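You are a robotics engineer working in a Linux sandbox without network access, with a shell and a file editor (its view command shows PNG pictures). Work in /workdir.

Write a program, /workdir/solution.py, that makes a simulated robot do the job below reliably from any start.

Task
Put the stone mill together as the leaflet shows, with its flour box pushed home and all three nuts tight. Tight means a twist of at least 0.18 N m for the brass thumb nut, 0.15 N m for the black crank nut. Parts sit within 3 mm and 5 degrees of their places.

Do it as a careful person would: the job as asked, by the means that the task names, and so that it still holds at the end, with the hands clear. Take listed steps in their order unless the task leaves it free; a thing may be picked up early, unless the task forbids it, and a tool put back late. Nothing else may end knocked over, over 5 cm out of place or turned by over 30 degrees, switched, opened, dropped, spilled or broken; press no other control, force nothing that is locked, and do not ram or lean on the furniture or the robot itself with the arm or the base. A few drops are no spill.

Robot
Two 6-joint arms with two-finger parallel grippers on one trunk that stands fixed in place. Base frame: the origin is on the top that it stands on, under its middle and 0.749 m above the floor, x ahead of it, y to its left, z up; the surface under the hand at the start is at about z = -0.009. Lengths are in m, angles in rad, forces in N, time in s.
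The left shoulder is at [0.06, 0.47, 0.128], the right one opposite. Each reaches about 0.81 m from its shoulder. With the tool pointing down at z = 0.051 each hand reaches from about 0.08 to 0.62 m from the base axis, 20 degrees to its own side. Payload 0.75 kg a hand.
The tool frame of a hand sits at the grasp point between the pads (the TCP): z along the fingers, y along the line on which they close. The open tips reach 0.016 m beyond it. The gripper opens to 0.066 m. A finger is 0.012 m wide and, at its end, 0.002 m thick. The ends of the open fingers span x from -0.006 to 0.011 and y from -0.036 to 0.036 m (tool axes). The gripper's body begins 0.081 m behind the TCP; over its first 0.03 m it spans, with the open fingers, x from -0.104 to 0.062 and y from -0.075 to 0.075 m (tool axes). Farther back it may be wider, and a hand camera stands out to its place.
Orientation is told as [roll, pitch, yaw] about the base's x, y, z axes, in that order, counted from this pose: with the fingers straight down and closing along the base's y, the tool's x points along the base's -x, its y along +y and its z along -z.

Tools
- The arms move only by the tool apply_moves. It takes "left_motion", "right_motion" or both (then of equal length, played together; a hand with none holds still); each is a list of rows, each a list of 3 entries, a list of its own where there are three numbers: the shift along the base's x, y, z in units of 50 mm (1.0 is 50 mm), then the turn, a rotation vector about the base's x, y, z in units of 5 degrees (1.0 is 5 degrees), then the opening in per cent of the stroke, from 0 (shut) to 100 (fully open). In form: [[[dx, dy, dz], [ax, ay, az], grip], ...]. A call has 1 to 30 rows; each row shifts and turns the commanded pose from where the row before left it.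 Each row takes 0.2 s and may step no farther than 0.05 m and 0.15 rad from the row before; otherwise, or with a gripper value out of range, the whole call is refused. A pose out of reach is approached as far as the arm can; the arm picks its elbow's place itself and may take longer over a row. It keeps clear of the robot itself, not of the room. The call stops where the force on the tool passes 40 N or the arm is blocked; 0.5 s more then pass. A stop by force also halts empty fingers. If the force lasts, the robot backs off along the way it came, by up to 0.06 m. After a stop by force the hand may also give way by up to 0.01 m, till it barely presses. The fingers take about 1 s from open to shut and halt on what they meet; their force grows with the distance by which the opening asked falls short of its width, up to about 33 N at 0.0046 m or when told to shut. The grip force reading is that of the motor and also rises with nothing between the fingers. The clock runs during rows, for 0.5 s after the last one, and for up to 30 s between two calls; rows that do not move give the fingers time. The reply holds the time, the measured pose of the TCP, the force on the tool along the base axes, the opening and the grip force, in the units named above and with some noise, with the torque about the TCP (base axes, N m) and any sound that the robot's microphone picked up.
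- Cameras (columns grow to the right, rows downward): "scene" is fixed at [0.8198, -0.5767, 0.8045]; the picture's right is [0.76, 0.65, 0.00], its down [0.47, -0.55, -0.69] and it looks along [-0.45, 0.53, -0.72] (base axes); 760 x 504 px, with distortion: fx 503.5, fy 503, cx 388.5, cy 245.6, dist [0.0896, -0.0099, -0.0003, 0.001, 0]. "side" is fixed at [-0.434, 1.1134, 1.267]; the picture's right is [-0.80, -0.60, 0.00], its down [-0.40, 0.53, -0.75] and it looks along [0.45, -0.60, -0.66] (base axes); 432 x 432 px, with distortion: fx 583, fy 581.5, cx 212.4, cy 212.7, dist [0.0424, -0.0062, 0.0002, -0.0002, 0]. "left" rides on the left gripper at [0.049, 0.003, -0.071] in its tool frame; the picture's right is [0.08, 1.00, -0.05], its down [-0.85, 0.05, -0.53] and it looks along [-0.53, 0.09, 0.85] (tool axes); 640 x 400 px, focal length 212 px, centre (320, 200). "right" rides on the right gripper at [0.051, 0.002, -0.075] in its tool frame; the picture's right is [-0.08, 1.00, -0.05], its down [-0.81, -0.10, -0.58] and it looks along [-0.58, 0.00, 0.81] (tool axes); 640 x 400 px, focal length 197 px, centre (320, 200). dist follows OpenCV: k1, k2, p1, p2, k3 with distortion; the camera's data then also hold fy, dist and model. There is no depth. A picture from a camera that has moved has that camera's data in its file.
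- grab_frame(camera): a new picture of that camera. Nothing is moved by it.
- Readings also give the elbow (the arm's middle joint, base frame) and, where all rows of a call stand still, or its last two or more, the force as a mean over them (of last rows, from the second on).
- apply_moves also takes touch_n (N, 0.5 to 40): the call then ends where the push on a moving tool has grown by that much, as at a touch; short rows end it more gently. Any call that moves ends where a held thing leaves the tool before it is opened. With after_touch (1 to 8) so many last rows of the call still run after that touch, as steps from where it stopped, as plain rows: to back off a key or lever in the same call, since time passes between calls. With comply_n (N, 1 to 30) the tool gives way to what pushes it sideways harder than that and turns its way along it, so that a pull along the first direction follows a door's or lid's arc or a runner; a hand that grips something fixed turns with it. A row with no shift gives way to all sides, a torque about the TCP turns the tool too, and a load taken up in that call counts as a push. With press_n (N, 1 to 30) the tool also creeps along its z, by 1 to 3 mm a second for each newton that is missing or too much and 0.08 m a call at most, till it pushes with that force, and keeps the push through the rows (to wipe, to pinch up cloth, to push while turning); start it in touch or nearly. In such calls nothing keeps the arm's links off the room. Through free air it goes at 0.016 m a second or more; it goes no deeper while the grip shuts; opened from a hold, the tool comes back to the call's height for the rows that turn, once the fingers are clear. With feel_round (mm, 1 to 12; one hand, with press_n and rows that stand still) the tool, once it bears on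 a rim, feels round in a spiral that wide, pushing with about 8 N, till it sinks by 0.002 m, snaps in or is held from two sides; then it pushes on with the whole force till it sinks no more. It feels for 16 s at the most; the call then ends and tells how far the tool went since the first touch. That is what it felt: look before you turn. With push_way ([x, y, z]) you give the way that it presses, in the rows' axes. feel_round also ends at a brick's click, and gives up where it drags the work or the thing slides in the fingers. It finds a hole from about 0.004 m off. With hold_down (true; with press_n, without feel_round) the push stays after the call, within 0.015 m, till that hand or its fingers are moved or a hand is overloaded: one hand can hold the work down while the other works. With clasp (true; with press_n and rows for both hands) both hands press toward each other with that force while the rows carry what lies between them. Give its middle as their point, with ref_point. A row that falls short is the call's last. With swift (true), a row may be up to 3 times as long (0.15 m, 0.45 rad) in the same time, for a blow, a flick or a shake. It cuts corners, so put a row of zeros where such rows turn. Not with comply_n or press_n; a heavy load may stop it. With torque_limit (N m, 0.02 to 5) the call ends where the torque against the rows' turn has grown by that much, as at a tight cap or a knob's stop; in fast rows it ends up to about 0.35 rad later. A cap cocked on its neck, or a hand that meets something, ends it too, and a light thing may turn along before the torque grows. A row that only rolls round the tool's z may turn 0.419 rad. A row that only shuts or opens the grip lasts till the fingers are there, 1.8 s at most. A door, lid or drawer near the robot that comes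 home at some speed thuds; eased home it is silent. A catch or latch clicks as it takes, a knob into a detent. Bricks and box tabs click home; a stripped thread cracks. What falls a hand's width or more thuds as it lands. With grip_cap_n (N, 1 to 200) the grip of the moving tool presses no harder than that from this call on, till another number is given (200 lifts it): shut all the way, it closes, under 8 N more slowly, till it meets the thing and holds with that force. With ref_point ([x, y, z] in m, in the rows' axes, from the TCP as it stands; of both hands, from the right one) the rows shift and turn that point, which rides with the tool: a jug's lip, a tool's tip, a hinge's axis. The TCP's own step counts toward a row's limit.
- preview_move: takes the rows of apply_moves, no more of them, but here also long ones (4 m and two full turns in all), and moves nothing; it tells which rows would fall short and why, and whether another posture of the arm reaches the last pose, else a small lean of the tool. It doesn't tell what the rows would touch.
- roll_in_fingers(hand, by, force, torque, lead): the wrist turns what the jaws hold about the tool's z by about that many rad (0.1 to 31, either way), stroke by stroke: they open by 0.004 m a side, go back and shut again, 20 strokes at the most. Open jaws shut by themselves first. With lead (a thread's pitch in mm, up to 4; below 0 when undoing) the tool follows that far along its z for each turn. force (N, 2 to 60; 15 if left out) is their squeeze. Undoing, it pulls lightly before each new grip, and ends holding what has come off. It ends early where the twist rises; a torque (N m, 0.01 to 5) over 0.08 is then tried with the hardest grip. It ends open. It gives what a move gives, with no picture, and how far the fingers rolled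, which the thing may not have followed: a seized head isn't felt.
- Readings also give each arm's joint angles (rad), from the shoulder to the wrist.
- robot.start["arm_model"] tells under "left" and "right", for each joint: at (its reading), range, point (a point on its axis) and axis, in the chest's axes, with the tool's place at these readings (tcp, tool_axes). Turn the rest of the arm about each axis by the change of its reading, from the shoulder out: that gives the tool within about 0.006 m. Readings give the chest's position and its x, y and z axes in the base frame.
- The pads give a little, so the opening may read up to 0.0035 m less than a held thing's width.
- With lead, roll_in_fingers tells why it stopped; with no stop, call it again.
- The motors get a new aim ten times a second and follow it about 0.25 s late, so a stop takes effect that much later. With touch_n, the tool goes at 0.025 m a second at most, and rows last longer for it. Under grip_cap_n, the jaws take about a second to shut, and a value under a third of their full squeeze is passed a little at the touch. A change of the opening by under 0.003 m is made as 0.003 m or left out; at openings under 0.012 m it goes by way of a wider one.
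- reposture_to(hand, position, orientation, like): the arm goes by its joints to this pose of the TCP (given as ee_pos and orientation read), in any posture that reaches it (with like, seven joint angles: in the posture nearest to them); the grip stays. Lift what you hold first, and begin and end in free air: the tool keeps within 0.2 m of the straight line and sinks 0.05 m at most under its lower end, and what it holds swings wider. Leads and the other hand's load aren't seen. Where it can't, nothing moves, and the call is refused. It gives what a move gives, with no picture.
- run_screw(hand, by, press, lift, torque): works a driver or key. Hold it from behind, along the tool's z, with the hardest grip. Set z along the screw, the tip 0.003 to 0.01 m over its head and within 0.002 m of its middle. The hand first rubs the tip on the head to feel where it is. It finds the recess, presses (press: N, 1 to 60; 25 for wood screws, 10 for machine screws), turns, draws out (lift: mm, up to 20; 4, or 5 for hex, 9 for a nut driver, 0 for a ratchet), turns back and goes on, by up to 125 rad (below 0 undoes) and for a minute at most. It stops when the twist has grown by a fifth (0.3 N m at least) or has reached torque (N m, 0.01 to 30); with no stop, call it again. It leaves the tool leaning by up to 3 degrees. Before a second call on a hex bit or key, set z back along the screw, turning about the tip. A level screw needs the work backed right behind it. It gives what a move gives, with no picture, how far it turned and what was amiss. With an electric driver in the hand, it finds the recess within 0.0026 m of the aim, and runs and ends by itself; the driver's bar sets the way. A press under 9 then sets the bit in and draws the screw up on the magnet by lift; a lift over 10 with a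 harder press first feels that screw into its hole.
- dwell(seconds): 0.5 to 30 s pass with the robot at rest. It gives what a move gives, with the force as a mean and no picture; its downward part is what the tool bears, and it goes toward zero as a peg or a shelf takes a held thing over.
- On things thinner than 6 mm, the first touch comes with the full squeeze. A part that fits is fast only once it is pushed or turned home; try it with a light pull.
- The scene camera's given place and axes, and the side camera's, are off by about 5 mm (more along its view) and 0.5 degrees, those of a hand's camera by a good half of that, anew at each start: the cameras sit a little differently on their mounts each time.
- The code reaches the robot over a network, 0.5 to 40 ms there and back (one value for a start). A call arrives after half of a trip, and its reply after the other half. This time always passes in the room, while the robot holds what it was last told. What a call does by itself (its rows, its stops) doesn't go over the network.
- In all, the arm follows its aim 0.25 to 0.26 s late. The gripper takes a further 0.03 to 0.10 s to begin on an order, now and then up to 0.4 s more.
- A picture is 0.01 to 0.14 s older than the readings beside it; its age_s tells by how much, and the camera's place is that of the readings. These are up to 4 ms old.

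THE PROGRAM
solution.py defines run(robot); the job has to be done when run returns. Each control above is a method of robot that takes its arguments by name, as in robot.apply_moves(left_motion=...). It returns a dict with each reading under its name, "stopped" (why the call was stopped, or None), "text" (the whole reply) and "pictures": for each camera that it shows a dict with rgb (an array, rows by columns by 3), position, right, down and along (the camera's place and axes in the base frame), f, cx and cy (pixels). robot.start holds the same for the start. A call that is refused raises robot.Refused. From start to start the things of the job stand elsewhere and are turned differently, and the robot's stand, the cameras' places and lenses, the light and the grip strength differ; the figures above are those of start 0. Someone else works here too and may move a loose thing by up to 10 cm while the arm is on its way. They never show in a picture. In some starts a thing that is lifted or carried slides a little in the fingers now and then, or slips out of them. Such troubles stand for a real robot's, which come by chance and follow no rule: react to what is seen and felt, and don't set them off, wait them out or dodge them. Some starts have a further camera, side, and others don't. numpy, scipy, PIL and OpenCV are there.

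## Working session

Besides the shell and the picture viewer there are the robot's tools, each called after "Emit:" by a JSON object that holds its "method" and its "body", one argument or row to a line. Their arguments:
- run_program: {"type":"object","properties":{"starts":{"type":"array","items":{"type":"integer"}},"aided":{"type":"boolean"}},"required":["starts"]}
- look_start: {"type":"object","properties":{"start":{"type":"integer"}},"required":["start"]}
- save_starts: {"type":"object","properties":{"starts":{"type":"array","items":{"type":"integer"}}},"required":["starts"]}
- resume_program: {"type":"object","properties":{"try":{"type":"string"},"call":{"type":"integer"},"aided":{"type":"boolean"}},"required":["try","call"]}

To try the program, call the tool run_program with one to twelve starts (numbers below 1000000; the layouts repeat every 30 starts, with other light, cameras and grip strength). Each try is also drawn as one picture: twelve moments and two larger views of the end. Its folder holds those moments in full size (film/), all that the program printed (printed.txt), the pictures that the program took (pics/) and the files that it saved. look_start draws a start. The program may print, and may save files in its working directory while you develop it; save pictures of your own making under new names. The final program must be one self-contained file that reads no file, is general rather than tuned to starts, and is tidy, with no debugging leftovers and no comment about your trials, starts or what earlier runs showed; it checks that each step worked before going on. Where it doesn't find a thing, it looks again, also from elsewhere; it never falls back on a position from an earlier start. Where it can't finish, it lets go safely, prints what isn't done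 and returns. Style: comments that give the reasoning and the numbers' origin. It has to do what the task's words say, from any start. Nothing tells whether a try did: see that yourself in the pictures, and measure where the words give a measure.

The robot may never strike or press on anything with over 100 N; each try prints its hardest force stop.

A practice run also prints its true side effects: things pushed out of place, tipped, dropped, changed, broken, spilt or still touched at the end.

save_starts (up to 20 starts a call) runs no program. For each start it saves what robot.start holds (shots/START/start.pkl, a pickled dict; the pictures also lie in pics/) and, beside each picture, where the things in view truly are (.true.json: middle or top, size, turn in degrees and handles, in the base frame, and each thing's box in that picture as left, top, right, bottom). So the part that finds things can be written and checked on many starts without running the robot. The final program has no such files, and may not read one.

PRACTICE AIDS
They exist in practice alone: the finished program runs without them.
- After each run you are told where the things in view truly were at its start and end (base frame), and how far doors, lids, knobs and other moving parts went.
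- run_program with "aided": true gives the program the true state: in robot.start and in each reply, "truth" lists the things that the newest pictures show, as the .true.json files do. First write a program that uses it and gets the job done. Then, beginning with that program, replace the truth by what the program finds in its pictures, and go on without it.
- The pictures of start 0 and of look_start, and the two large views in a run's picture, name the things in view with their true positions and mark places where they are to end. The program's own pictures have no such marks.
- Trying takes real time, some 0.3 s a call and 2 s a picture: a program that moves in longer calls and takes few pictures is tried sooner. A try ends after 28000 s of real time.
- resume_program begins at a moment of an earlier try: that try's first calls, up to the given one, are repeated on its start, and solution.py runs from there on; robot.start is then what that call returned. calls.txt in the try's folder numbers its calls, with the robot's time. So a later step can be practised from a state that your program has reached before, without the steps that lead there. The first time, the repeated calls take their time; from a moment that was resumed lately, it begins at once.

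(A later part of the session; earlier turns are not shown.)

```bash
cd /workdir; cat src/l_nuts.py src/m_job.py; cat dev/hooks.py dev/x_job.py
```

```text
# ======================================================================================
# Running the nuts down and tightening them
# ======================================================================================

NUT_TURNS = 6.0    # from a thread's tip to the seat: 7.5 mm of M8, or 5 mm of M5
LIGHT_GRIP = 12    # N; the pads then slip on a seated nut at about 0.2 N m
TIGHT = 0.3        # N m; the task's 0.18 and 0.15, and room for the reading's error
ENOUGH = 0.22      # N m; will do where the pads keep slipping even in the hardest grip
NUT_SPARE = 0.012  # the opening beyond a nut's width, on the way back
CAGE_SPARE = 0.005


class Screwer(Drawer):
    def arc(self, arm, nut, hold, opening, other):
        """The cost and the tool poses of the best stroke that turns a nut clockwise."""
        tools = nut.pose @ turn(2, np.arange(0, -720, -7.5) * DEG) @ hold
        under = self.named("bridge")
        costs = self.effort(arm, shift(z=-0.007) @ tools, opening + 0.008, 0.01 * UP, [nut, under], other)
        jerks = np.abs(np.diff(arm.solve(tools), axis=0)).max(1) > 0.4
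        best = np.inf, tools[:0]
        for first, count in itertools.product(range(48), range(6, 42)):
            run = slice(first, first + count)
            cost = costs[run].max() + 40 / count
            if cost < best[0] and not jerks[run][:-1].any():
                best = cost, tools[run]
        return best

    def best_stroke(self, nut, arms, other=()):
        hold, = HOLDS[nut.name]
        poses = (shift(*np.multiply(hold.point, self.scale * MM))
                 @ turn(1, np.pi + np.radians(range(-60, 61, 10))) @ shift(*-PAD))
        opening = hold.width * self.scale * MM + NUT_SPARE
        return min(((*self.arc(arm, nut, pose, opening, other), arm) for arm in arms for pose in poses),
                   key=lambda stroke: stroke[0])

    def plan_cage(self, nut):
        """A hold round the crank's handle for one hand, and a stroke for the other one."""
        crank, level = self.named("crank"), self.in_mill(SEATS[-2].place, SEATS[-2].yaw)
        holds, (width, *_), _ = grasps(crank, BY_HANDLE)
        tools, options = shift(z=-0.003) @ level @ holds, []
        for helper in self.arms:
            costs = self.effort(helper, tools, width + TAKE_SPARE, 0.03 * UP, [crank])
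            outward = np.round(np.degrees(np.arcsin(-holds[:, 0, 2])), -1)
            for tilt, flip in itertools.product(range(30, 71, 10), (-1, 1)):
                k = np.argmin(np.where((outward == tilt) & (flip * holds[:, 2, 0] > 0), costs, np.inf))
                if np.isfinite(costs[k]):
                    # The helper counts as 12 mm nearer: the robot keeps its two hands apart.
                    near = helper.bodies(shift(*-0.012 * level[:3, 0]) @ tools[k], width + CAGE_SPARE)
                    cost, *stroke = self.best_stroke(nut, [self.other(helper)], near)
                    options.append((cost + costs[k] / 3, Plan(0, helper, holds[k], width), stroke))
        return min(options, key=lambda option: option[0], default=(np.inf, None, (None, None)))

    def cage(self, plan):
        """Put the fingers loosely round the handle: it can't go round, but it can come level.
        Then lead it to where the leaflet shows it."""
        arm, crank = plan.arm, self.named("crank")
        self.park(self.other(arm))
        self.travel(arm, arm.solve(crank.pose @ plan.grasp @ shift(z=-0.035)), plan.width + 0.03)
        self.spot(crank, [self.sight(arm)], 0.01)
        goal = self.in_mill(SEATS[-2].place, SEATS[-2].yaw)
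        yaws = np.linspace(heading(inverse(goal) @ crank.pose), 2 * DEG, 6)  # 2 degrees of play
        tools = shift(z=-0.003) @ goal @ turn(2, yaws) @ plan.grasp @ shift(z=0.003)
        arm.settle(tools[0], 0.0015, 0.03)
        arm.set_opening(plan.width + CAGE_SPARE)
        arm.trace(tools, touching=True)
        crank.pose = goal

    def twist(self, arm):
        """The torque on a nut. Of all joints the wrist's roll has the least friction (0.04 N m),
        and it feels the share that lies along the tool."""
        along = arm.told_pose[:3, 2]
        return np.dot(arm.reply[arm.side + "_ft_torque"], along) / along[2] - 0.04

    def pull_tight(self, arm, tools):
        """Turn on in steps of 4 degrees till the twist is TIGHT; give the highest one felt."""
        tools, peak = [tool for a, b in zip(tools[:12], tools[1:])
                       for tool in (nudged(a, step_between(a, b) / 2), b)], 0.0
        for count, tool in enumerate(tools):
            arm.trace([tool], touching=True)
            peak = max(peak, self.twist(arm))
            if peak > TIGHT or count >= 6 and peak < 0.1:
                break
        return peak

    def screw(self, arm, tools, nut, seat):
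        """Run a nut down with a light grip, stroke by stroke, and pull it tight with a hard one."""
        opening = HOLDS[nut.name][0].width * self.scale * MM + NUT_SPARE
        way = (nut.pose - self.in_mill(seat.place))[2, 3]
        needed = NUT_TURNS if way > 0.002 else 1.0
        self.travel(arm, arm.solve(shift(z=0.025) @ tools[0]), opening)
        self.sight(arm)
        turns, next_try, peaks, tight = 0.0, needed + 0.2, [], False
        while not tight and turns < needed + 4 and np.sum(np.greater(peaks, 0.1)) < 4:
            stroke = shift(z=-way * min(turns / needed, 1)) @ tools
            arm.settle(stroke[0], 0.0012)
            if turns < next_try:
                arm.set_opening(0, grip_cap_n=LIGHT_GRIP)
                if not arm.trace(stroke[1:], touching=True, torque_limit=0.1 if turns > needed - 2 else 0.5):
                    next_try = turns
            else:
                arm.set_opening(0, grip_cap_n=200)
                peaks.append(self.pull_tight(arm, stroke))
                tight = peaks[-1] > TIGHT or np.sum(np.greater(peaks, ENOUGH)) > 1
                next_try = turns + 0.5 * (peaks[-1] < 0.1)
            arm.set_opening(opening, grip_cap_n=200)
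            reached = np.argmin(norm(arm.solve(stroke) - arm.joints))
            turns += max(reached, 1) / 48
            if not tight:
                arm.trace(stroke[reached::-1])
                arm.restate_aim()
        arm.move(shift(z=0.03) @ arm.pose, 0.05)
        nut.pose = shift(z=-way) @ nut.pose
        return tight

    def tighten(self, seat):
        nut = self.mill[-1]
        nut.pose = self.over_seat(seat, self.in_mill(seat.place), self.mill[0].to_shape(nut.pose[:3, 3])[2])
        if seat.name == "crank nut":  # the spindle turns freely, so the crank has to be held
            cost, cage, (tools, arm) = self.plan_cage(nut)
        else:
            (cost, tools, arm), cage = self.best_stroke(nut, self.arms), None
        if not np.isfinite(cost):
            raise Stuck(f"the {seat.name} can't be reached for turning")
        self.cage(cage) if cage else self.park(self.other(arm))
        try:
            tight = self.screw(arm, tools, nut, seat)
        finally:
            if cage:
                cage.arm.set_opening(cage.width + 0.025)
                cage.arm.move(cage.arm.pose @ shift(z=-0.035), 0.04)
        views = self.inspect(nut.middle, arm)
        if self.measure_among(nut, shift(z=np.array([0, 0.003, 0.006])) @ nut.pose, views) < 0.3 and not tight:
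            raise Moved(self.mill.pop(), "has come off")
        if not tight or self.mill[0].to_shape(nut.pose[:3, 3])[2] > seat.place[2] + 2.5:
            raise Trouble(f"the {seat.name} isn't tight")


# ======================================================================================
# The job
# ======================================================================================

class Job(Screwer):
    def __init__(self, robot):
        super().__init__(robot)
        self.todo = list(SEATS)
        self.lost = []      # parts that have to be looked for
        self.carried = None  # the plan by which the latest part was taken

    def get_bearings(self):
        """Find the leaflet's stand and the base, calibrate, then find the loose parts."""
        views, self.unseen = [], TALLEST
        for arm in self.arms:
            for swing in (1.0, 1.8, 0.2):  # folded up like this, the arms pass over everything
                self.travel(arm, PARKED + np.eye(6)[0] * swing * arm.mirror)
                views.append(self.look(arm))
            self.park(arm)
        fixed = self.fixed_views()
        self.loose = self.fit_leaflet(views + fixed, self.leaflet_places(views + fixed), (12, 8, 6))
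        for base in self.find_base(fixed)[:2] or self.find_base(views)[:2]:
            if views := self.calibrate(base):
                break
        else:
            raise Stuck("the mill's base is nowhere to be seen")
        rough = [leaflet.pose for leaflet in self.loose] or self.leaflet_places(views)
        self.loose = self.fit_leaflet(views, rough, (10, 6, 4, 2)) or self.loose
        self.find(["block"] + [seat.name for seat in SEATS if seat.name != "spindle"], views)
        self.loose.append(self.spindle_in_block())

    def spindle_in_block(self):
        pose = self.named("block").pose @ shift(z=4 * self.scale * MM)
        return Body("spindle", SHAPES["spindle"], pose, self.scale)

    def goals(self, name):
        """The poses to which the next part of that name is carried, and the way it comes by."""
        seat = next(seat for seat in self.todo if seat.name == name)
        if name == "box":
            return self.box_pose(BOX_OUT)[None], -0.075 * self.mill[0].pose[:3, 0]
        rise = (self.top_gate(seat) - seat.place[2]) * self.scale * MM + HOVER
        return alike(name, self.in_mill(seat.place, seat.yaw)), rise * UP

    def movable(self):
        """The loose parts that can be set down elsewhere; the spindle doesn't stand by itself."""
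        return [part for part in self.loose if part.name in HOLDS and part.name != "spindle"]

    def shift_aside(self, part, dearest=np.inf):
        """Move a part to a free and handy place, if there is a plan that costs less than that."""
        plan = self.plan_by_table(part, *self.goals(part.name))
        if plan.cost < dearest:
            self.take(part, plan)
            self.set_down(plan.arm, plan.goal)
        return plan.cost < dearest

    def make_room(self, part):
        """No hand gets at the part: shift a close neighbour, or else drag the part itself."""
        for other in sorted(self.movable(), key=lambda other: gap_to([other], part)):
            if other is not part and gap_to([other], part) < 0.06 and self.shift_aside(other):
                return
        plan = self.plan_drag(part)
        if plan.arm is None:
            raise Stuck(f"no hand can get at the {part.name}")
        self.drag(part, plan)

    def in_the_way(self, part):
        """Whether a part lies in the box's lane, or where the growing mill would shut it in."""
        if gap_to([self.lane()], part) < 0 or gap_to(self.mill, part) > 0.08:
            return gap_to([self.lane()], part) < 0
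        earlier = itertools.takewhile(lambda seat: seat.name != part.name, SEATS)
        built = [Body(seat.name, SHAPES[seat.name], self.in_mill(seat.place, seat.yaw), self.scale)
                 for seat in earlier]
        holds, widths, extra = grasps(part)
        now, later = (min(np.min(extra + self.effort(arm, part.pose @ holds, widths + TAKE_SPARE,
                                                     self.lift_way(part), [part], others))
                          for arm in self.arms) for others in ([], built))
        return later > now + 2

    def fetch(self, name):
        """Take up a part in a hold that suits its seat, by way of the table if need be."""
        for _ in range(6):
            plan, part = min(((self.plan(part, *self.goals(name)), part) for part in self.loose
                              if part.name == name), key=lambda found: found[0].cost)
            if plan.cost > 5 and part in self.movable() and self.shift_aside(part, plan.cost - 0.5):
                continue
            if plan.arm is None:
                self.make_room(part)
                continue
            if name in ("runner", "bridge", "crank"):
                self.measure_spindle(self.inspect(self.named("spindle").to_world([0, 0, 110]), plan.arm))
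            self.carried = plan
            return self.take(part, plan)
        raise Stuck(f"no hand can bring the {name} to its seat")

    def put_box_in(self):
        if norm(self.named("box").pose[:3, 3] - self.box_pose(20)[:3, 3]) > 0.04:
            for part in self.movable():
                if part.name != "box" and self.in_the_way(part):
                    self.shift_aside(part)
            self.fetch("box")
            self.slide_in(self.carried.arm)
        self.push_home(self.named("box"))

    def put_in(self, seat):
        part = next((part for part in self.loose if self.by_seat(part, seat)), None)
        if part is None:
            if not any(arm.held for arm in self.arms):
                self.fetch(seat.name)
            arm = self.carried.arm
            self.put_on(arm, seat, self.carried.goal)
            part = self.let_go(arm)
            self.check_seat(arm, part, seat)
        self.see_home(part, seat)

    def look_for(self, part, seat):
        """Find a lost part: by its seat if it was over that, the spindle in its block, else
        on the table."""
        last = part.middle * [1, 1, 0]
        if seat.gates and self.by_seat(part, seat) and self.seen_by_seat(part, seat):
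            return self.loose.append(part)
        if part.name == "spindle":
            part, arm = self.spindle_in_block(), self.nearest(self.named("block").middle)
            self.loose.append(part)  # for the arm to keep clear of
            try:
                views = self.look_at(arm, part.middle, 1)
            finally:
                self.loose.remove(part)
            if self.spot(part, views, 0.015):
                return self.loose.append(part)
        self.find([part.name], near=last)

    def miss(self, part):
        """Note that a part isn't where it was; the spindle may have gone with its block."""
        for body in [self.named("block")] * (part.name == "spindle" and part in self.loose) + [part]:
            self.lost.append(body)
            if body in self.loose:
                self.loose.remove(body)

    def recover(self, seat):
        """Get back to knowing where everything is, and to empty hands but for the spindle."""
        for arm in self.arms:
            if arm.held and arm.held.name != "spindle":
                self.put_away(arm)
        while self.lost:
            self.look_for(self.lost[0], seat)
            self.lost.pop(0)
        while self.doubtful:
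            self.tell_way_up(self.doubtful.pop())

    def put_away(self, arm):
        """Set a held part down at the handiest free place."""
        places = self.free_places(arm.held)
        places = np.array([alike(arm.held.name, place) for place in places]).reshape(-1, 4, 4)
        tools = places @ inverse(arm.held.pose)
< truncated lines 294-318 >
...ress(Trouble):
                if arm.held:
                    self.put_away(arm)
                self.park(arm)

    def work(self):
        try:
            while self.todo:
                self.do_step(self.todo[0])
                self.todo.pop(0)
            print("The mill is put together.")
        except (Stuck, Trouble, self.robot.Refused) as reason:
            print(f"Stopped, since {reason}. Not done: {', '.join(seat.name for seat in self.todo)}.")
        self.withdraw()


def run(robot):
    Job(robot).work()


# ---------------------------------------------------------------- dev only
import pickle, sys, time, traceback
np.set_printoptions(precision=2, suppress=True, linewidth=220)
class Tap:
    def __init__(s, robot, n=0):
        s.t0 = time.time(); s.r = robot; s.start = robot.start; s.Refused = robot.Refused; s.n = n; s.t = 0; s.truth = {}; s.last = []
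        s.f = open('out.log', 'w'); s.views = []; s.moves = []; s.take(robot.start); s.texts = open('texts.log', 'w')
    def take(s, r):
        s.t = r.get('t', s.t)
        if r.get('truth') and r.get('pictures'):
            s.last = r['truth']
            for t in r['truth']:
                s.truth[(t['name'], tuple(t['centre']))] = t
    def __getattr__(s, k):
        def call(**kw):
            s.n += 1
            if time.time() - s.t0 > LIMIT: raise RuntimeError('out of real time')
            try: r = getattr(s.r, k)(**kw)
            except s.Refused as e: log('   REFUSED', k, e); raise
            s.take(r)
            L = [l for l in r.get('text', '').split('\n') if l and not l.startswith(('left_', 'right_', 'chest', 't:', 'left joints', 'right joints'))]
            if k != 'grab_frame': print(s.n, k, {a: (len(b) if a.endswith('motion') else b) for a, b in kw.items()}, L, file=s.texts)
            if r.get('stopped'): log('   STOP', k, r['stopped'])
            for l in L:
                if 'out of reach' in l: log('   REACH', l[-90:])
                if 'sound' in l.lower() or 'heard' in l.lower(): log('   SOUND', l)
            return r
        return call
TAP = None; DRY = False; LIMIT = 1e9
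def log(*a):
    if TAP is None: print(*a)
    else: print('[%d %.0fs]' % (TAP.n, TAP.t), *a, file=TAP.f, flush=True)
def wrap_method(cls, name):
    def deco(fn):
        old = getattr(cls, name)
        setattr(cls, name, lambda self, *a, **k: fn(old, self, *a, **k))
    return deco
def brief(b): return None if b is None else (b.name, b.pose.copy(), b.scale)
@wrap_method(Bench, 'look')
def _(old, self, arm):
    v = old(self, arm); v.n = TAP.n
    TAP.views.append(dict(n=TAP.n, side=arm.side, pose=v.pose.copy(), tool=arm.pose, told=arm.told, told_pose=arm.told_pose, opening=arm.opening, mount=arm.mount, other=(self.other(arm).joints, self.other(arm).opening),
                          mill=[brief(b) for b in self.mill], loose=[brief(b) for b in self.loose], held={a.side: brief(a.held) for a in self.arms}, truth=TAP.last, scale=self.scale))
    return v
@wrap_method(Arm, 'follow')
def _(old, self, path, *a, **k):
    q0, l0 = self.joints, self.lead.copy()
    r = old(self, path, *a, **k)
    TAP.moves.append(dict(n=TAP.n, side=self.side, q0=q0, l0=l0, path=np.array(path), q1=self.joints, l1=self.lead.copy(), k=k, ok=r, held=self.held and self.held.name, F=self.reply[self.side + '_wrist_force'], T=self.reply[self.side + '_ft_torque'], w=self.opening, g=self.reply[self.side + '_finger_force']))
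    return r
def dev_run(robot, fn, n=0):
    global TAP
    TAP = Tap(robot, n); t = time.process_time()
    try: fn(TAP)
    except Exception:
        log(traceback.format_exc()); print('CRASH', traceback.format_exc()[-300:])
    log('cpu', time.process_time() - t)
    pickle.dump((TAP.views, TAP.moves), open('log.pkl', 'wb')); TAP.texts.close()
def overlay(view,bodies,others=(),k=3,crop=None,rot=True,pad=12,size=None):
    P=[view.project(view.edges(b,[*others,*[o for o in bodies if o is not b]])[0]) for b in bodies]
    if crop=='auto':
        A=np.vstack(P)
        if len(A)==0: A=np.array([[0,0],view.size])
        c=(A.min(0)+A.max(0))/2;h=min((A.max(0)-A.min(0)).max()/2+pad,199)
        c=np.clip(c,h,view.size-h);crop=(int(c[0]-h),int(c[1]-h),int(c[0]-h)+int(2*h),int(c[1]-h)+int(2*h))
    if crop is None: crop=(0,0,*view.size)
    im=view.picture['rgb'].astype(np.float32)[crop[1]:crop[3],crop[0]:crop[2]]
    if size: k=size/max(im.shape[:2])
    im=cv2.resize(im,None,fx=k,fy=k,interpolation=cv2.INTER_CUBIC).clip(0,255)
    im=(255*(im/255)**0.8).astype(np.uint8)
    for i,p in enumerate(P):
        for u in (p-crop[:2]+0.5)*k-0.5: cv2.circle(im,(int(round(u[0]*8)),int(round(u[1]*8))),6,[(0,255,0),(255,0,255),(0,255,255),(255,255,0)][i%4],-1,cv2.LINE_AA,3)
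    return np.ascontiguousarray(im[::-1,::-1]) if rot and view.size[0]==640 else im
TN={'flour box':'box','brass bush':'bush','grey bed stone':'bed','steel spindle':'spindle','beige runner stone':'runner','stone casing':'casing','wooden hopper':'hopper','black pillar':'pillar','green bridge':'bridge','orange crank':'crank','brass thumb nut':'thumb nut','black crank nut':'crank nut','spindle block':'block'}
def true_bodies(T,sc):
    out=[]
    for t in T:
        P=shift(*t['centre'][:2],t['foot_top_z'][0])@turn(2,t['yaw']*DEG)
        if t['name']=='leaflet': out.append(Body('leaflet',LEAFLET,P,t['size'][0]/.420))
        elif t['name'] in TN:
            n=TN[t['name']];S=SHAPES[n]
            if n in('casing','bridge','box','bed'):P=P@turn(2,np.pi/2)
            out.append(Body(n,S,P@shift(*(-S.middle[:2]*sc*MM)),sc))
    return out

import os
from PIL import Image
def note(view, bodies, tag='', others=()):
    if TAP is None or DRY: return
    os.makedirs('ov', exist_ok=True)
    Image.fromarray(overlay(view, bodies, others, crop='auto', size=480, pad=25)).save('ov/%04d%s.jpg' % (getattr(view, 'n', TAP.n), tag), quality=90)
def mm(step): return np.r_[step[:3] * 1000, step[3:] / DEG].round(1)
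def true_now(name): return [(t['centre'], t['yaw'], t['tilt'], t['foot_top_z']) for t in TAP.last if TN.get(t['name']) == name]
class Pk(pickle.Pickler):
    def persistent_id(s, o):
        if o is TAP: return 'tap'
        if isinstance(o, Seat): return SEATS.index(o)
        if isinstance(o, type) and globals().get(o.__name__) is o: return o.__name__
        if isinstance(o, Shape):
            for k, v in {**globals(), **SHAPES}.items():
                if v is o: return k
class Up(pickle.Unpickler):
    def persistent_load(s, k): return TAP if k == 'tap' else SEATS[k] if isinstance(k, int) else {**globals(), **SHAPES}[k]
def save_state(J, tag):
    if DRY: return
    with open('state_%d.pkl' % TAP.n, 'wb') as f: Pk(f).dump(J.__dict__)
    pickle.dump((TAP.views, TAP.moves), open('log.pkl', 'wb'))
def load_state(cls, path):
    J = cls.__new__(cls); J.__dict__.update(Up(open(path, 'rb')).load()); TAP.n = int(path.split('_')[-1][:-4])
    for a in J.arms: a.read(TAP.start)
    return J
def in_mill(J, P): return np.r_[J.mill[0].to_shape(P[:3, 3]), step_between(np.eye(4), inverse(J.mill[0].pose @ turn(2, heading(inverse(J.mill[0].pose) @ P))) @ P)[3:5] / DEG, heading(inverse(J.mill[0].pose) @ P) / DEG].round(1)
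def true_in_mill(J, name):
    return [(J.mill[0].to_shape(np.r_[c[:2], z[0]]).round(1).tolist(), round(y - heading(J.mill[0].pose) / DEG), t) for c, y, t, z in true_now(name) if norm(c[:2] - J.mill[0].pose[:2, 3]) < .12]
def after(cls, name, before=None):
    """log after a method, whatever way it ends; a fault in the logging must not end the run"""
    def deco(fn):
        old = getattr(cls, name)
        def new(self, *a, **k):
            r = b = None
            try: b = before and before(self, *a, **k)
            except Exception: log('HOOK', name, traceback.format_exc()[-200:])
            try: r = old(self, *a, **k); return r
            finally:
                try: fn(self, r, b, *a, **k)
                except Exception: log('HOOK', name, traceback.format_exc()[-200:])
        setattr(cls, name, new)
    return deco
_print = print
def print(*a, **k):
    _print(*a, **k)
    if not k and TAP: log('PRINT', *a)
def tilt_of(g): return round(lean(g @ turn(0, np.pi)) / DEG * np.sign(g[2, 0]))
@after(Hands, 'spot', lambda s, p, *a: p.pose)
def _(s, f, P, part, views, reach):
    if not QUIET: log('  spot', part.name, f and 'sup %.2f n %d' % (f.support, f.count), mm(step_between(P, part.pose)), 'z %.1f' % ((part.pose[2, 3] - s.table) * 1000), '' if f else true_now(part.name)); note(views[-1], [part], 'spot')
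@after(Hands, 'check_hold', lambda s, arm, v: arm.held.pose)
def _(s, f, P, arm, view):
    log('  hold', 'sup %.2f n %d' % (f.support, f.count), mm(step_between(P, arm.held.pose)), 'w %.1f' % (arm.opening * 1000))
    note(view, [arm.held.at(view.pose @ inverse(arm.mount) @ arm.held.pose)] + (s.mill if norm(arm.pose[:2, 3] - s.mill[0].pose[:2, 3]) < (.22 if arm.held.name == 'box' else .1) else []), 'hold')
QUIET = []
@after(MillFinder, 'anchor', lambda s, v, *a: v.pose @ shift(z=.09))
def _(s, c, P, *a): QUIET or log('  anchor', None if c is None else mm(step_between(P, c @ P)))
@after(MillFinder, 'calibrate', lambda s, b: QUIET.append(1))
def _(s, V, _, b): QUIET.pop(); log('MILL', b.pose[:3, 3] * 1000, 'yaw %.1f scale %.4f' % (heading(b.pose) / DEG, b.scale), V and len(V), [round(t['size'][2] / .1484, 3) for t in TAP.truth.values() if 'steel' in t['name']], [round(t['yaw'] + 90) for t in TAP.truth.values() if t['name'] == 'leaflet'])
@after(Hands, 'tell_way_up', lambda s, p: QUIET.append(1))
def _(s, r, _, p): QUIET.pop(); log('WAYUP', p.name, p.middle * 1000, p.pose[:3, 2], true_now(p.name))
@after(Surveyor, 'fit_leaflet')
def _(s, r, _, *a): log('LEAFLET', [(b.pose[:2, 3] * 1000, round(heading(b.pose) / DEG)) for b in r], [(t['centre'][:2], t['yaw']) for t in TAP.truth.values() if t['name'] == 'leaflet'])
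@after(Surveyor, 'identify')
def _(s, r, _, names, views, *a):
    log('IDENT', len(views), '%d/%d' % (len(r), len(names)), *['%s:%.0f%s' % (p.name, 1000 * min([norm(p.middle[:2] - t['centre'][:2]) for t in TAP.truth.values() if TN.get(t['name']) == p.name] or [-.001]), '^%d' % (lean(p.pose) / DEG) * bool(lean(p.pose) > .1)) for p in r])
@after(Arm, 'settle', lambda *a, **k: TAP.n)
def _(s, r, n, goal, *a, **k): log('  settle', TAP.n - n, mm(step_between(goal, s.pose)))
TRACE = []
def traced(s, r, _, goal, *a, **k):
    if TRACE and s.held:
        log('    to', in_mill(TRACE[0], goal @ s.held.pose)[[0, 2]], 'err', mm(step_between(goal @ s.held.pose, s.pose @ s.held.pose)), 'F', np.array(s.reply[s.side + '_wrist_force']).round())
after(Arm, 'move')(traced); after(Arm, 'wriggle')(traced)
@after(Fitter, 'ease_down', lambda s, *a: (TRACE.append(s), TAP.n)[1])
def _(s, r, n, a, seat, goal): TRACE.clear(); log(' EASE', seat.name, r, TAP.n - n, a.held and in_mill(s, a.pose @ a.held.pose), true_in_mill(s, seat.name))
@after(Drawer, 'slide', lambda s, *a: TRACE.append(s))
def _(s, r, n, a, *_): TRACE.clear(); log(' SLIDE', r, a.held and in_mill(s, a.pose @ a.held.pose))
@after(Fitter, 'measure_spindle')
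def _(s, r, _, views): log(' SPINDLE', in_mill(s, s.named('spindle').pose), ' '.join('%.2f/%d' % (f.support, in_mill(s, f.pose)[5]) for f in r or []), true_in_mill(s, 'spindle'))
@after(Fitter, 'measure_among')
def _(s, r, _, part, poses, views):
    log(' SEEN', part.name, len(views), '%.2f' % r, in_mill(s, part.pose), true_in_mill(s, part.name))
    for v in views: note(v, [part], 'seen', s.others(part))
@after(Hands, 'reach_for', lambda s, part, plan, o: log('REACH', part.name, plan.arm.side, 'cost %.1f tilt %d w %.0f' % (plan.cost, tilt_of(plan.grasp), plan.width * 1000), part.pose[:3, 3] * 1000, '->', plan.goal[:3, 3] * 1000))
def _(*a): pass
TW = []
@after(Screwer, 'twist')
def _(s, r, *a): TW.append(r)
@after(Screwer, 'pull_tight')
def _(s, r, _, arm, T): s.look(arm); log(' PULL', np.array(TW), true_in_mill(s, s.mill[-1].name), true_in_mill(s, 'crank')); TW.clear()
@after(Screwer, 'screw', lambda s, arm, T, nut, seat: log('SCREW', nut.name, arm.side, 'arc', 7.5 * (len(T) - 1), 'tilt', round(180 - lean(T[0]) / DEG), in_mill(s, nut.pose)))
def _(s, r, *a): log(' SCREWED', r)
@after(Screwer, 'cage')
def _(s, r, _, plan): v = s.look(plan.arm); log('CAGE', plan.arm.side, tilt_of(plan.grasp), true_in_mill(s, 'crank')); note(v, [s.named('crank')], 'cage')
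@after(Job, 'get_bearings')
def _(s, *a): save_state(s, 'bearings')
@wrap_method(Job, 'do_step')
def _(old, s, seat):
    if s.mill: save_state(s, 'before ' + seat.name)
    log('=====', seat.name); old(s, seat)
LIMIT = 4800
def lay(J, name, axes, drop=0):
    """dev test of the recovery: put a part down on another face, then lose it"""
    part = J.named(name); F = J.free_places(part, True); F = F[::18]; F = F[np.argsort(norm(np.abs(F[:, :2, 3]) - [.3, .2]) + .3 * norm(F[:, :3, 3] - part.middle))[:1]]
    c = part.at(F[0]).middle
    G = shift(*c[:2], J.table + drop) @ turn(2, np.arange(0, 360, 30) * DEG) @ laid_down(name, J.scale, axes).pose
    G = np.concatenate([alike(name, g)[::2] for g in G])
    global upside_down
    old, upside_down = upside_down, lambda p: lean(axes) > 2.5
    plan = J.plan(part, G, .045 * UP); upside_down = old
    log('LAY', name, plan.cost)
    if plan.arm: J.take(part, plan); J.set_down(plan.arm, plan.goal)
def topple(J, todo):
    for name, steps, drop, fix in todo:
        try:
            for axes in steps: lay(J, name, axes, drop)
            part = J.loose.pop(); J.lost.append(part)
            for _ in range(5):
                try:
                    J.recover(SEATS[0]); part = J.loose[-1]
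                    if not fix or lean(part.pose) < .3 or not J.shift_aside(part): break
                except Trouble as t:
                    log('TOPPLE trouble', t); isinstance(t, Moved) and J.miss(t.part)
            J.look(J.nearest(part.middle)); log('TOPPLED', name, true_now(name))
        except Exception: log('TOPPLE crash', traceback.format_exc())
TEST = {'124': [('bush', [SIDE], .01, 0), ('pillar', [SIDE], .01, 0), ('crank', [TOPPLED['crank'][0]], 0, 1), ('spindle', [SIDE], .005, 0)],
        '129': [('thumb nut', [SIDE, HEAD], 0, 1), ('crank nut', [SIDE], 0, 1), ('hopper', [TOPPLED['hopper'][0]], 0, 1), ('bush', [SIDE, HEAD], 0, 0)]}
@wrap_method(Job, 'do_step')
def _(old, s, seat):
    try: old(s, seat)
    except Exception:
        if not s.loose or s.unseen or s.lost or seat.name != 'box' and not (seat.name == 'thumb nut' and len(s.mill) + len(s.todo) > 15): raise
        log('SKIP', traceback.format_exc()); s.withdraw()
        if seat.name == 'box': s.mill.append(Body('x', SHAPES['bush'], shift(5, 5, 0)))
    if seat.name == 'box': topple(s, TEST.get(os.getcwd()[-3:], []))
def run(robot): dev_run(robot, lambda tap: (log(os.getcwd(), {k: v for k, v in os.environ.items() if "THREAD" in k}, cv2.getNumThreads()), Job(tap).work()))
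```

```bash
cd /workdir; sed -n 150,198p src/m_job.py; for s in 124 132; do echo "=== $s"; grep -E "PULL|SCREW|CAGE|SOUND|PRINT|=====|TOPPLE|WAYUP|LAY|cpu [0-9.]+$" runs/023_start$s/out.log | cut -c1-210; done
```

```text
            self.tell_way_up(self.doubtful.pop())

    def put_away(self, arm):
        """Set a held part down at the handiest free place."""
        places = self.free_places(arm.held)
        places = np.array([alike(arm.held.name, place) for place in places]).reshape(-1, 4, 4)
        tools = places @ inverse(arm.held.pose)
        few = np.argsort(self.strain(arm, tools, 0.05 * UP) + 5 * norm(tools[:, :3, 3] - arm.pose[:3, 3]))[:300]
        costs = self.effort(arm, tools[few], arm.opening + DROP_SPARE, 0.05 * UP, [])
        self.set_down(arm, places[few[costs.argmin()]])

    def do_step(self, seat):
        self.shunned = []
        for _ in range(8):
            try:
                if not self.loose or self.unseen and not self.lost:
                    self.get_bearings()
                self.recover(seat)
                if seat.name == "box":
                    return self.put_box_in()
                if len(self.mill) + len(self.todo) == len(SEATS) + 1:
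                    self.put_in(seat)
                return self.tighten(seat) if seat.screwed else None
            except Trouble as trouble:
                print(f"At the {seat.name}: {trouble}.")
                if isinstance(trouble, Moved):
                    self.miss(trouble.part)
        raise Stuck(f"the {seat.name} has failed eight times")

    def withdraw(self):
        for arm in sorted(self.arms, key=lambda arm: -arm.pose[2, 3]):
            with contextlib.suppress(Trouble):
                if arm.held:
                    self.put_away(arm)
                self.park(arm)

    def work(self):
        try:
            while self.todo:
                self.do_step(self.todo[0])
                self.todo.pop(0)
            print("The mill is put together.")
        except (Stuck, Trouble, self.robot.Refused) as reason:
            print(f"Stopped, since {reason}. Not done: {', '.join(seat.name for seat in self.todo)}.")
        self.withdraw()


def run(robot):
    Job(robot).work()
=== 124
[0 0s] ===== box
    log('=====', seat.name); old(s, seat)
[274 559s] LAY bush 2.6931128510353135
[319 636s] WAYUP bush [ 294.   -210.      9.04] [ 0.17 -0.98  0.  ] [([0.288, -0.206, 0.01], -1.0, 90, [-0.005, 0.025])]
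[320 636s] TOPPLED bush [([0.288, -0.206, 0.01], -1.0, 90, [-0.005, 0.025])]
[320 636s] LAY pillar 2.143156107305642
[373 727s] WAYUP pillar [225.   282.     9.04] [1. 0. 0.] [([0.216, 0.284, 0.01], -91.0, 90, [-0.004, 0.024]), ([0.391, 0.45, 0.022], 124.0, 0, [-0.001, 0.045])]
[374 727s] TOPPLED pillar [([0.216, 0.284, 0.01], -91.0, 90, [-0.004, 0.024]), ([0.391, 0.45, 0.022], 124.0, 0, [-0.001, 0.045])]
[374 727s] LAY crank 8.232459009375757
[423 812s] WAYUP crank [ 331.   -318.     12.08] [-0.87  0.5   0.03] [([0.327, -0.314, 0.013], -120.0, 85, [-0.005, 0.03])]
[444 862s] TOPPLED crank [([0.148, -0.034, 0.026], -140.0, 0, [-0.001, 0.054])]
[444 862s] LAY spindle 3.828659575260937
[450 871s] TOPPLE crash Traceback (most recent call last):
[450 871s] ===== bush
[455 880s] PRINT At the bush: the bush lies otherwise than planned.
[485 927s] ===== bed
[537 1014s] ===== spindle
[569 1057s] ===== runner
[583 1081s] PRINT At the runner: the runner lies otherwise than planned.
[595 1104s] PRINT At the runner: the runner isn't where it was.
[624 1151s] PRINT At the runner: the runner lies otherwise than planned.
[675 1248s] ===== casing
[717 1324s] ===== hopper
[745 1369s] ===== pillar
[789 1438s] ===== pillar
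[822 1495s] ===== bridge
[885 1605s] ===== thumb nut
[917 1654s] SCREW thumb nut left arc 292.5 tilt 0 [ -0.  -56.  170.5   0.    0.    0. ]
[999 1852s]  PULL [0.11 0.12 0.05 0.15 0.22 0.3 ] [([-8.7, -52.8, 164.3], 86, 0)] []
[1001 1855s]  SCREWED True
[1009 1869s] ===== thumb nut
[1035 1909s] SCREW thumb nut left arc 285.0 tilt 0 [ -0.   56.  170.5   0.    0.    0. ]
[1110 2103s]  PULL [0.21 0.29 0.39] [([-9.5, 58.7, 164.3], 166, 0), ([-8.7, -52.8, 164.3], 86, 0)] []
[1112 2106s]  SCREWED True
[1120 2118s] ===== crank
[1158 2178s] ===== crank nut
[1199 2238s] CAGE right 70 [([-9.2, -38.5, 178.5], -89, 5)]
[1199 2238s] SCREW crank nut left arc 285.0 tilt 0 [  0.3   1.1 203.2   0.    0.    0. ]
[1279 2438s]  PULL [0.01 0.03 0.02 0.05 0.07 0.03 0.08] [([-8.7, 2.4, 199.5], 36, 0)] [([-8.2, -36.7, 187.1], -90, 1)]
[1298 2457s]  PULL [0.02 0.2  0.23 0.26 0.3  0.38] [([-7.7, 3.3, 199.5], -4, 1)] [([-11.0, -35.6, 187.1], -95, 1)]
[1300 2460s]  SCREWED True
[1314 2482s] PRINT The mill is put together.
[1316 2487s] cpu 339.012903052
=== 132
[0 0s] ===== box
[209 436s] PRINT At the box: the box doesn't go in.
    log('=====', seat.name); old(s, seat)
[354 647s] ===== bush
[403 725s] ===== bed
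[409 738s] PRINT At the bed: the bed lies otherwise than planned.
[435 783s] ===== spindle
[467 826s] ===== runner
[472 834s] PRINT At the runner: the runner lies otherwise than planned.
[557 977s] ===== casing
[620 1082s] ===== hopper
[647 1125s] ===== pillar
[701 1187s] ===== pillar
[737 1239s] ===== bridge
[755 1266s] PRINT At the bridge: the bridge slipped out of the fingers.
[864 1446s] ===== thumb nut
[889 1483s] SCREW thumb nut left arc 292.5 tilt 0 [ -0.  -56.  171.1   0.    0.    0. ]
[949 1632s]  PULL [0.24 0.26 0.28 0.34] [([-6.4, -54.8, 164.6], 43, 0)] []
[951 1635s]  SCREWED True
[960 1649s] ===== thumb nut
[985 1681s] SCREW thumb nut left arc 277.5 tilt 0 [ -0.   56.  170.7   0.    0.    0. ]
[1050 1834s]  PULL [0.22 0.23 0.31] [([-5.9, 58.0, 164.6], -142, 0), ([-6.4, -53.9, 164.6], 43, 0)] []
[1052 1837s]  SCREWED True
[1060 1850s] ===== crank
[1105 1920s] ===== crank nut
[1150 1994s] CAGE right 70 [([-2.6, -40.1, 178.5], -86, 6)]
[1150 1994s] SCREW crank nut left arc 285.0 tilt 0 [ -0.9  -1.  205.    0.    0.    0. ]
[1233 2194s]  PULL [0.1  0.16 0.17 0.22 0.23 0.26 0.32] [([-5.1, 2.0, 199.5], -8, 1)] [([-8.4, -37.8, 187.5], -95, 1)]
[1235 2197s]  SCREWED True
[1250 2220s] PRINT The mill is put together.
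[1252 2224s] cpu 264.866103935
```

```bash
cd /workdir; for s in 120 122 123 124 128 129 132 137 140 144 146; do echo "=== $s $(grep -E '^.{0,16}MILL' runs/023_start$s/out.log | cut -c1-100)"; awk '/REACH box/{p=1} /===== bush/{p=0} p' runs/023_start$s/out.log | grep -E "REACH|SLIDE|PRINT|STOP|SEEN" | head -9| cut -c1-150; done
```

```text
=== 120 [108 275s] MILL [376.02  64.1   -9.89] yaw 2.5 scale 1.0340 20 [1.031] [5]
[205 497s] REACH box left cost 4.2 tilt -40 w 4 [585.45  26.55  -9.89] -> [ 95.57 230.5   -9.89]
[232 541s] REACH box left cost 2.0 tilt -10 w 13 [ 95.57 230.5   -9.89] -> [285.63  60.22  -2.14]
[260 577s]  SLIDE True [-87.6   0.4   8.8  -0.1  -0.1  -0.2]
[262 580s] REACH box left cost 2.3 tilt 18 w 18 [285.48  60.6   -0.76] -> [324.89  61.9   -2.14]
[276 597s]  SLIDE False [-87.7  -1.7   5.6   0.2   1.   -0.7]
[287 615s]  SEEN box 2 0.63 [-87.5  -1.4   6.9  -0.9  -1.3   0.5] [([-61.0, 0.6, 6.7], -89, 2)]
[287 615s] REACH box left cost 2.3 tilt 10 w 18 [285.7   58.82  -2.73] -> [324.89  61.9   -2.14]
[301 633s]  SLIDE False [-87.2  -1.    5.8   0.3   1.1  -0.1]
[312 652s]  SEEN box 2 0.63 [-87.   -1.9   6.5  -0.8  -1.4   1. ] [([-60.0, 0.5, 6.7], -88, 2)]
=== 122 [107 275s] MILL [ 330.44 -116.19   -5.07] yaw 1.0 scale 0.9656 20 [0.97] [0]
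[189 443s] REACH box left cost 3.1 tilt -20 w 12 [409.71 163.23  -5.07] -> [ 245.96 -117.7     2.17]
[197 455s] PRINT At the box: the box isn't where it was.
[213 474s] REACH box left cost 3.1 tilt -20 w 12 [460.7  233.83  -5.07] -> [ 245.96 -117.7     2.17]
[235 512s]  SLIDE False [-141.7   -2.4   10.    -0.2    0.2   -0.4]
[243 520s]  SLIDE False [-127.4   -1.8    9.3    0.4    1.2   -0.1]
[254 532s]  SLIDE False [-130.3   -2.5    9.6    0.4    1.5   -0.8]
[264 543s]  SLIDE False [-132.3    0.     8.8    0.1    0.5   -0.6]
[264 543s] PRINT At the box: the box doesn't go in.
[265 546s]    STOP apply_moves stopped in row 5 (left hand): the force on the tool passed its limit at 40 N (the readings are from after the stop); th
=== 123 [106 263s] MILL [391.01 -37.96  -6.47] yaw 4.6 scale 0.9469 20 [0.95] [4]
[197 447s] REACH box left cost 2.9 tilt -10 w 12 [429.08 172.06  -6.47] -> [308.43 -44.61   0.63]
[225 485s]  SLIDE True [-88.3   0.6   9.9  -0.2  -0.1  -0.3]
[227 488s] REACH box right cost 2.5 tilt 20 w 16 [307.63 -44.14   2.94] -> [344.29 -41.72   0.63]
[245 516s]  SLIDE False [-86.7   2.2   4.4  -0.    1.    0. ]
[255 531s]  SEEN box 2 0.62 [-85.5   2.    6.3   0.1  -2.5  -1.5] [([-59.2, 1.5, 6.8], -92, 2)]
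[255 531s] REACH box right cost 2.5 tilt 20 w 16 [310.17 -42.56  -0.5 ] -> [344.29 -41.72   0.63]
[268 547s]  SLIDE False [-84.2   2.3   3.7  -0.2   1.    0.1]
[279 562s]  SEEN box 2 0.60 [-84.5   1.8   7.9  -0.   -1.4  -1.2] [([-58.2, 1.5, 8.9], -92, 1)]
[279 562s] REACH box right cost 2.5 tilt 20 w 16 [311.09 -42.66   0.97] -> [344.29 -41.72   0.63]
=== 124 [104 264s] MILL [336.2  116.78  -1.45] yaw 2.0 scale 1.0499 20 [1.051] [2]
[148 348s] REACH box left cost 1.7 tilt -10 w 13 [254.06 467.48  -1.45] -> [244.39 113.5    6.42]
[171 406s]  SLIDE True [-86.6  -1.2   8.   -0.1   0.1  -0.2]
[173 409s] REACH box left cost 2.0 tilt 10 w 18 [245.33 112.33   6.9 ] -> [284.26 114.93   6.42]
[187 424s]  SLIDE False [-88.   -2.1   5.2   0.1   1.5  -0.2]
[198 440s]  SEEN box 2 0.64 [-86.   -0.4   6.5  -0.5  -2.1  -0.1] [([-65.9, 2.6, 7.1], -90, 2)]
[198 440s] REACH box left cost 2.0 tilt 10 w 18 [245.99 113.09   5.32] -> [284.26 114.93   6.42]
[212 459s]  SLIDE False [-87.3  -1.9   4.1   0.2   1.2  -0.6]
[223 476s]  SEEN box 2 0.64 [-85.4  -0.1   6.4  -0.6  -1.9  -0.3] [([-64.9, 2.5, 6.1], -90, 2)]
[223 476s] REACH box left cost 2.0 tilt 10 w 18 [246.59 113.48   5.23] -> [284.26 114.93   6.42]
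=== 128 [111 281s] MILL [357.69   8.94  -7.66] yaw 5.6 scale 0.9443 20 [0.95] [14]
[458 890s] REACH box left cost 3.6 tilt 30 w 12 [287.55 478.91  -7.66] -> [275.47   0.82  -0.58]
[472 908s]    STOP apply_moves stopped in row 1 (left hand): the held thing left the tool; the commanded pose is now the measured one
[473 910s] PRINT At the box: the box slipped out of the fingers.
[493 931s] REACH box left cost 3.6 tilt 30 w 12 [276.45 490.91  -7.66] -> [275.47   0.82  -0.58]
[517 971s]  SLIDE True [-87.9   0.6   8.    0.1   0.4   0.2]
[519 973s] REACH box left cost 2.6 tilt 18 w 16 [275.03   1.38  -0.14] -> [311.18   4.35  -0.58]
[534 995s]  SLIDE False [-88.7  -1.1   4.3   0.3   0.7  -0.6]
[544 1010s]  SEEN box 2 0.65 [-86.5  -1.1   5.6  -0.1  -3.3   0.8] [([-59.7, -4.7, 6.0], -90, 2)]
[544 1010s] REACH box left cost 2.6 tilt 18 w 16 [276.47  -0.08  -2.33] -> [311.18   4.35  -0.58]
=== 129 [107 264s] MILL [366.71 135.09  -3.27] yaw 1.4 scale 0.9368 20 [0.937] [17]
[166 393s] REACH box right cost 4.2 tilt -30 w 11 [520.19 -23.04  -3.27] -> [284.77 133.05   3.75]
[193 435s]  SLIDE False [-142.2    0.6    8.6   -0.4    0.3    0.4]
[200 442s]  SLIDE False [-140.3   -0.4    8.3   -0.3    0.2    0.4]
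[205 446s]  SLIDE False [-141.1    1.4    9.3   -0.1    0.3    0.1]
[210 451s]  SLIDE False [-141.1    1.8    8.8    0.1    0.2    0.3]
[210 451s] PRINT At the box: the box doesn't go in.
[218 466s] REACH box right cost 3.3 tilt -30 w 11 [ 266.1  -420.     -3.27] -> [284.77 133.05   3.75]
[229 478s] PRINT At the box: the box isn't where it was.
[242 495s] REACH box right cost 3.5 tilt -30 w 11 [ 339.62 -432.02   -3.27] -> [284.77 133.05   3.75]
=== 132 [101 256s] MILL [337.25 141.3   -5.09] yaw 3.3 scale 1.0031 20 [1.004] [2]
[163 385s] REACH box right cost 3.4 tilt -30 w 12 [ 497.62 -103.1    -5.09] -> [249.63 136.2    2.43]
[186 416s]  SLIDE False [-141.9   -1.2    8.2   -0.3    0.7    0. ]
[195 425s]  SLIDE False [-113.4   -0.5    8.6   -0.2    0.5    0.2]
[204 432s]  SLIDE False [-143.2    1.9   10.2    0.3    0.1    0.7]
[209 436s]  SLIDE False [-140.4    1.7    7.2    0.     0.3    0.3]
[209 436s] PRINT At the box: the box doesn't go in.
[216 450s] REACH box right cost 3.2 tilt -30 w 12 [ 404.05 -175.     -5.09] -> [249.63 136.2    2.43]
[246 484s]  SLIDE True [-87.5  -0.4   6.7  -0.1   0.1  -0.1]
[248 486s] REACH box left cost 1.9 tilt 10 w 17 [249.63 135.82   1.66] -> [287.68 138.41   2.43]
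=== 137 [106 276s] MILL [231.97  76.28  -5.11] yaw -51.4 scale 0.9606 20 [0.964] [-48]
=== 140 [103 257s] MILL [223.3  159.4   -8.25] yaw 135.3 scale 0.9453 20 [0.95] [141]
[166 391s] REACH box right cost 3.4 tilt 30 w 12 [  46.43 -271.49   -8.25] -> [282.09 101.22  -1.16]
[192 432s]  SLIDE False [-141.1   -1.3    7.6    0.1    0.2   -0.6]
[200 440s]  SLIDE False [-95.9  -0.8   8.6   0.2   0.6  -0.6]
[207 447s]  SLIDE False [-140.5   -1.8    8.8   -0.1    0.2   -0.5]
[212 451s]  SLIDE False [-141.3   -1.3    9.2    0.     0.2   -0.5]
[212 451s] PRINT At the box: the box doesn't go in.
[219 465s] REACH box right cost 2.9 tilt -20 w 12 [ 125.06 -238.72   -8.25] -> [282.09 101.22  -1.16]
[246 502s]  SLIDE False [-140.3   -1.     8.8   -0.1    0.3   -0.1]
[253 509s]  SLIDE False [-140.6   -0.     8.2   -0.2    0.4   -0.3]
=== 144 [106 268s] MILL [388.11 -92.57  -8.62] yaw 6.8 scale 0.9592 20 [0.964] [7]
[220 470s] REACH box left cost 2.9 tilt -20 w 12 [235.56 299.76  -8.62] -> [ 304.77 -102.52   -1.43]
[250 513s]  SLIDE False [-104.4    0.2    9.3    0.3    1.2   -0.2]
[252 515s]    STOP apply_moves stopped in row 5 (left hand): the force on the tool passed its limit at 40 N (the readings are from after the stop); th
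[256 520s]    STOP apply_moves stopped in row 7 (left hand): the force on the tool passed its limit at 40 N (the readings are from after the stop); th
[261 530s]    STOP apply_moves stopped in row 9 (left hand): the force on the tool passed its limit at 40 N (the readings are from after the stop); th
[268 540s]  SLIDE False [-110.6   -0.3    9.3    0.9    1.7   -1.3]
[270 542s]    STOP apply_moves stopped in row 6 (left hand): the force on the tool passed its limit at 40 N (the readings are from after the stop); th
[274 547s]    STOP apply_moves stopped in row 8 (left hand): the force on the tool passed its limit at 40 N (the readings are from after the stop); th
[277 552s]    STOP apply_moves stopped in row 7 (left hand): the force on the tool passed its limit at 40 N (the readings are from after the stop); th
=== 146 [106 267s] MILL [394.01 117.54  -5.97] yaw 1.3 scale 1.0295 20 [1.031] [-3]
[173 406s] REACH box left cost 2.0 tilt -10 w 13 [300.64 279.89  -5.97] -> [303.96 115.47   1.75]
[202 441s]  SLIDE True [-87.9   0.3  11.   -0.1  -0.   -0.1]
[204 443s] REACH box left cost 2.1 tilt 10 w 18 [303.53 115.74   5.37] -> [343.07 116.37   1.75]
[219 460s]  SLIDE False [-88.1  -2.1   5.9  -0.    1.5   0.2]
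[230 475s]  SEEN box 2 0.59 [-85.6  -0.6   6.3  -0.3  -2.    0.5] [([-53.5, -3.2, 6.8], -89, 2)]
[230 475s] REACH box left cost 2.1 tilt 10 w 18 [305.95 114.87   0.49] -> [343.07 116.37   1.75]
[244 492s]  SLIDE False [-86.6  -1.7   4.8   0.4   1.3   0.1]
[255 507s]  SEEN box 2 0.59 [-84.7  -0.7   6.5  -0.4  -1.7   0.5] [([-52.6, -3.2, 6.8], -89, 2)]
[255 507s] REACH box left cost 2.1 tilt 10 w 18 [306.82 114.85   0.69] -> [343.07 116.37   1.75]
```

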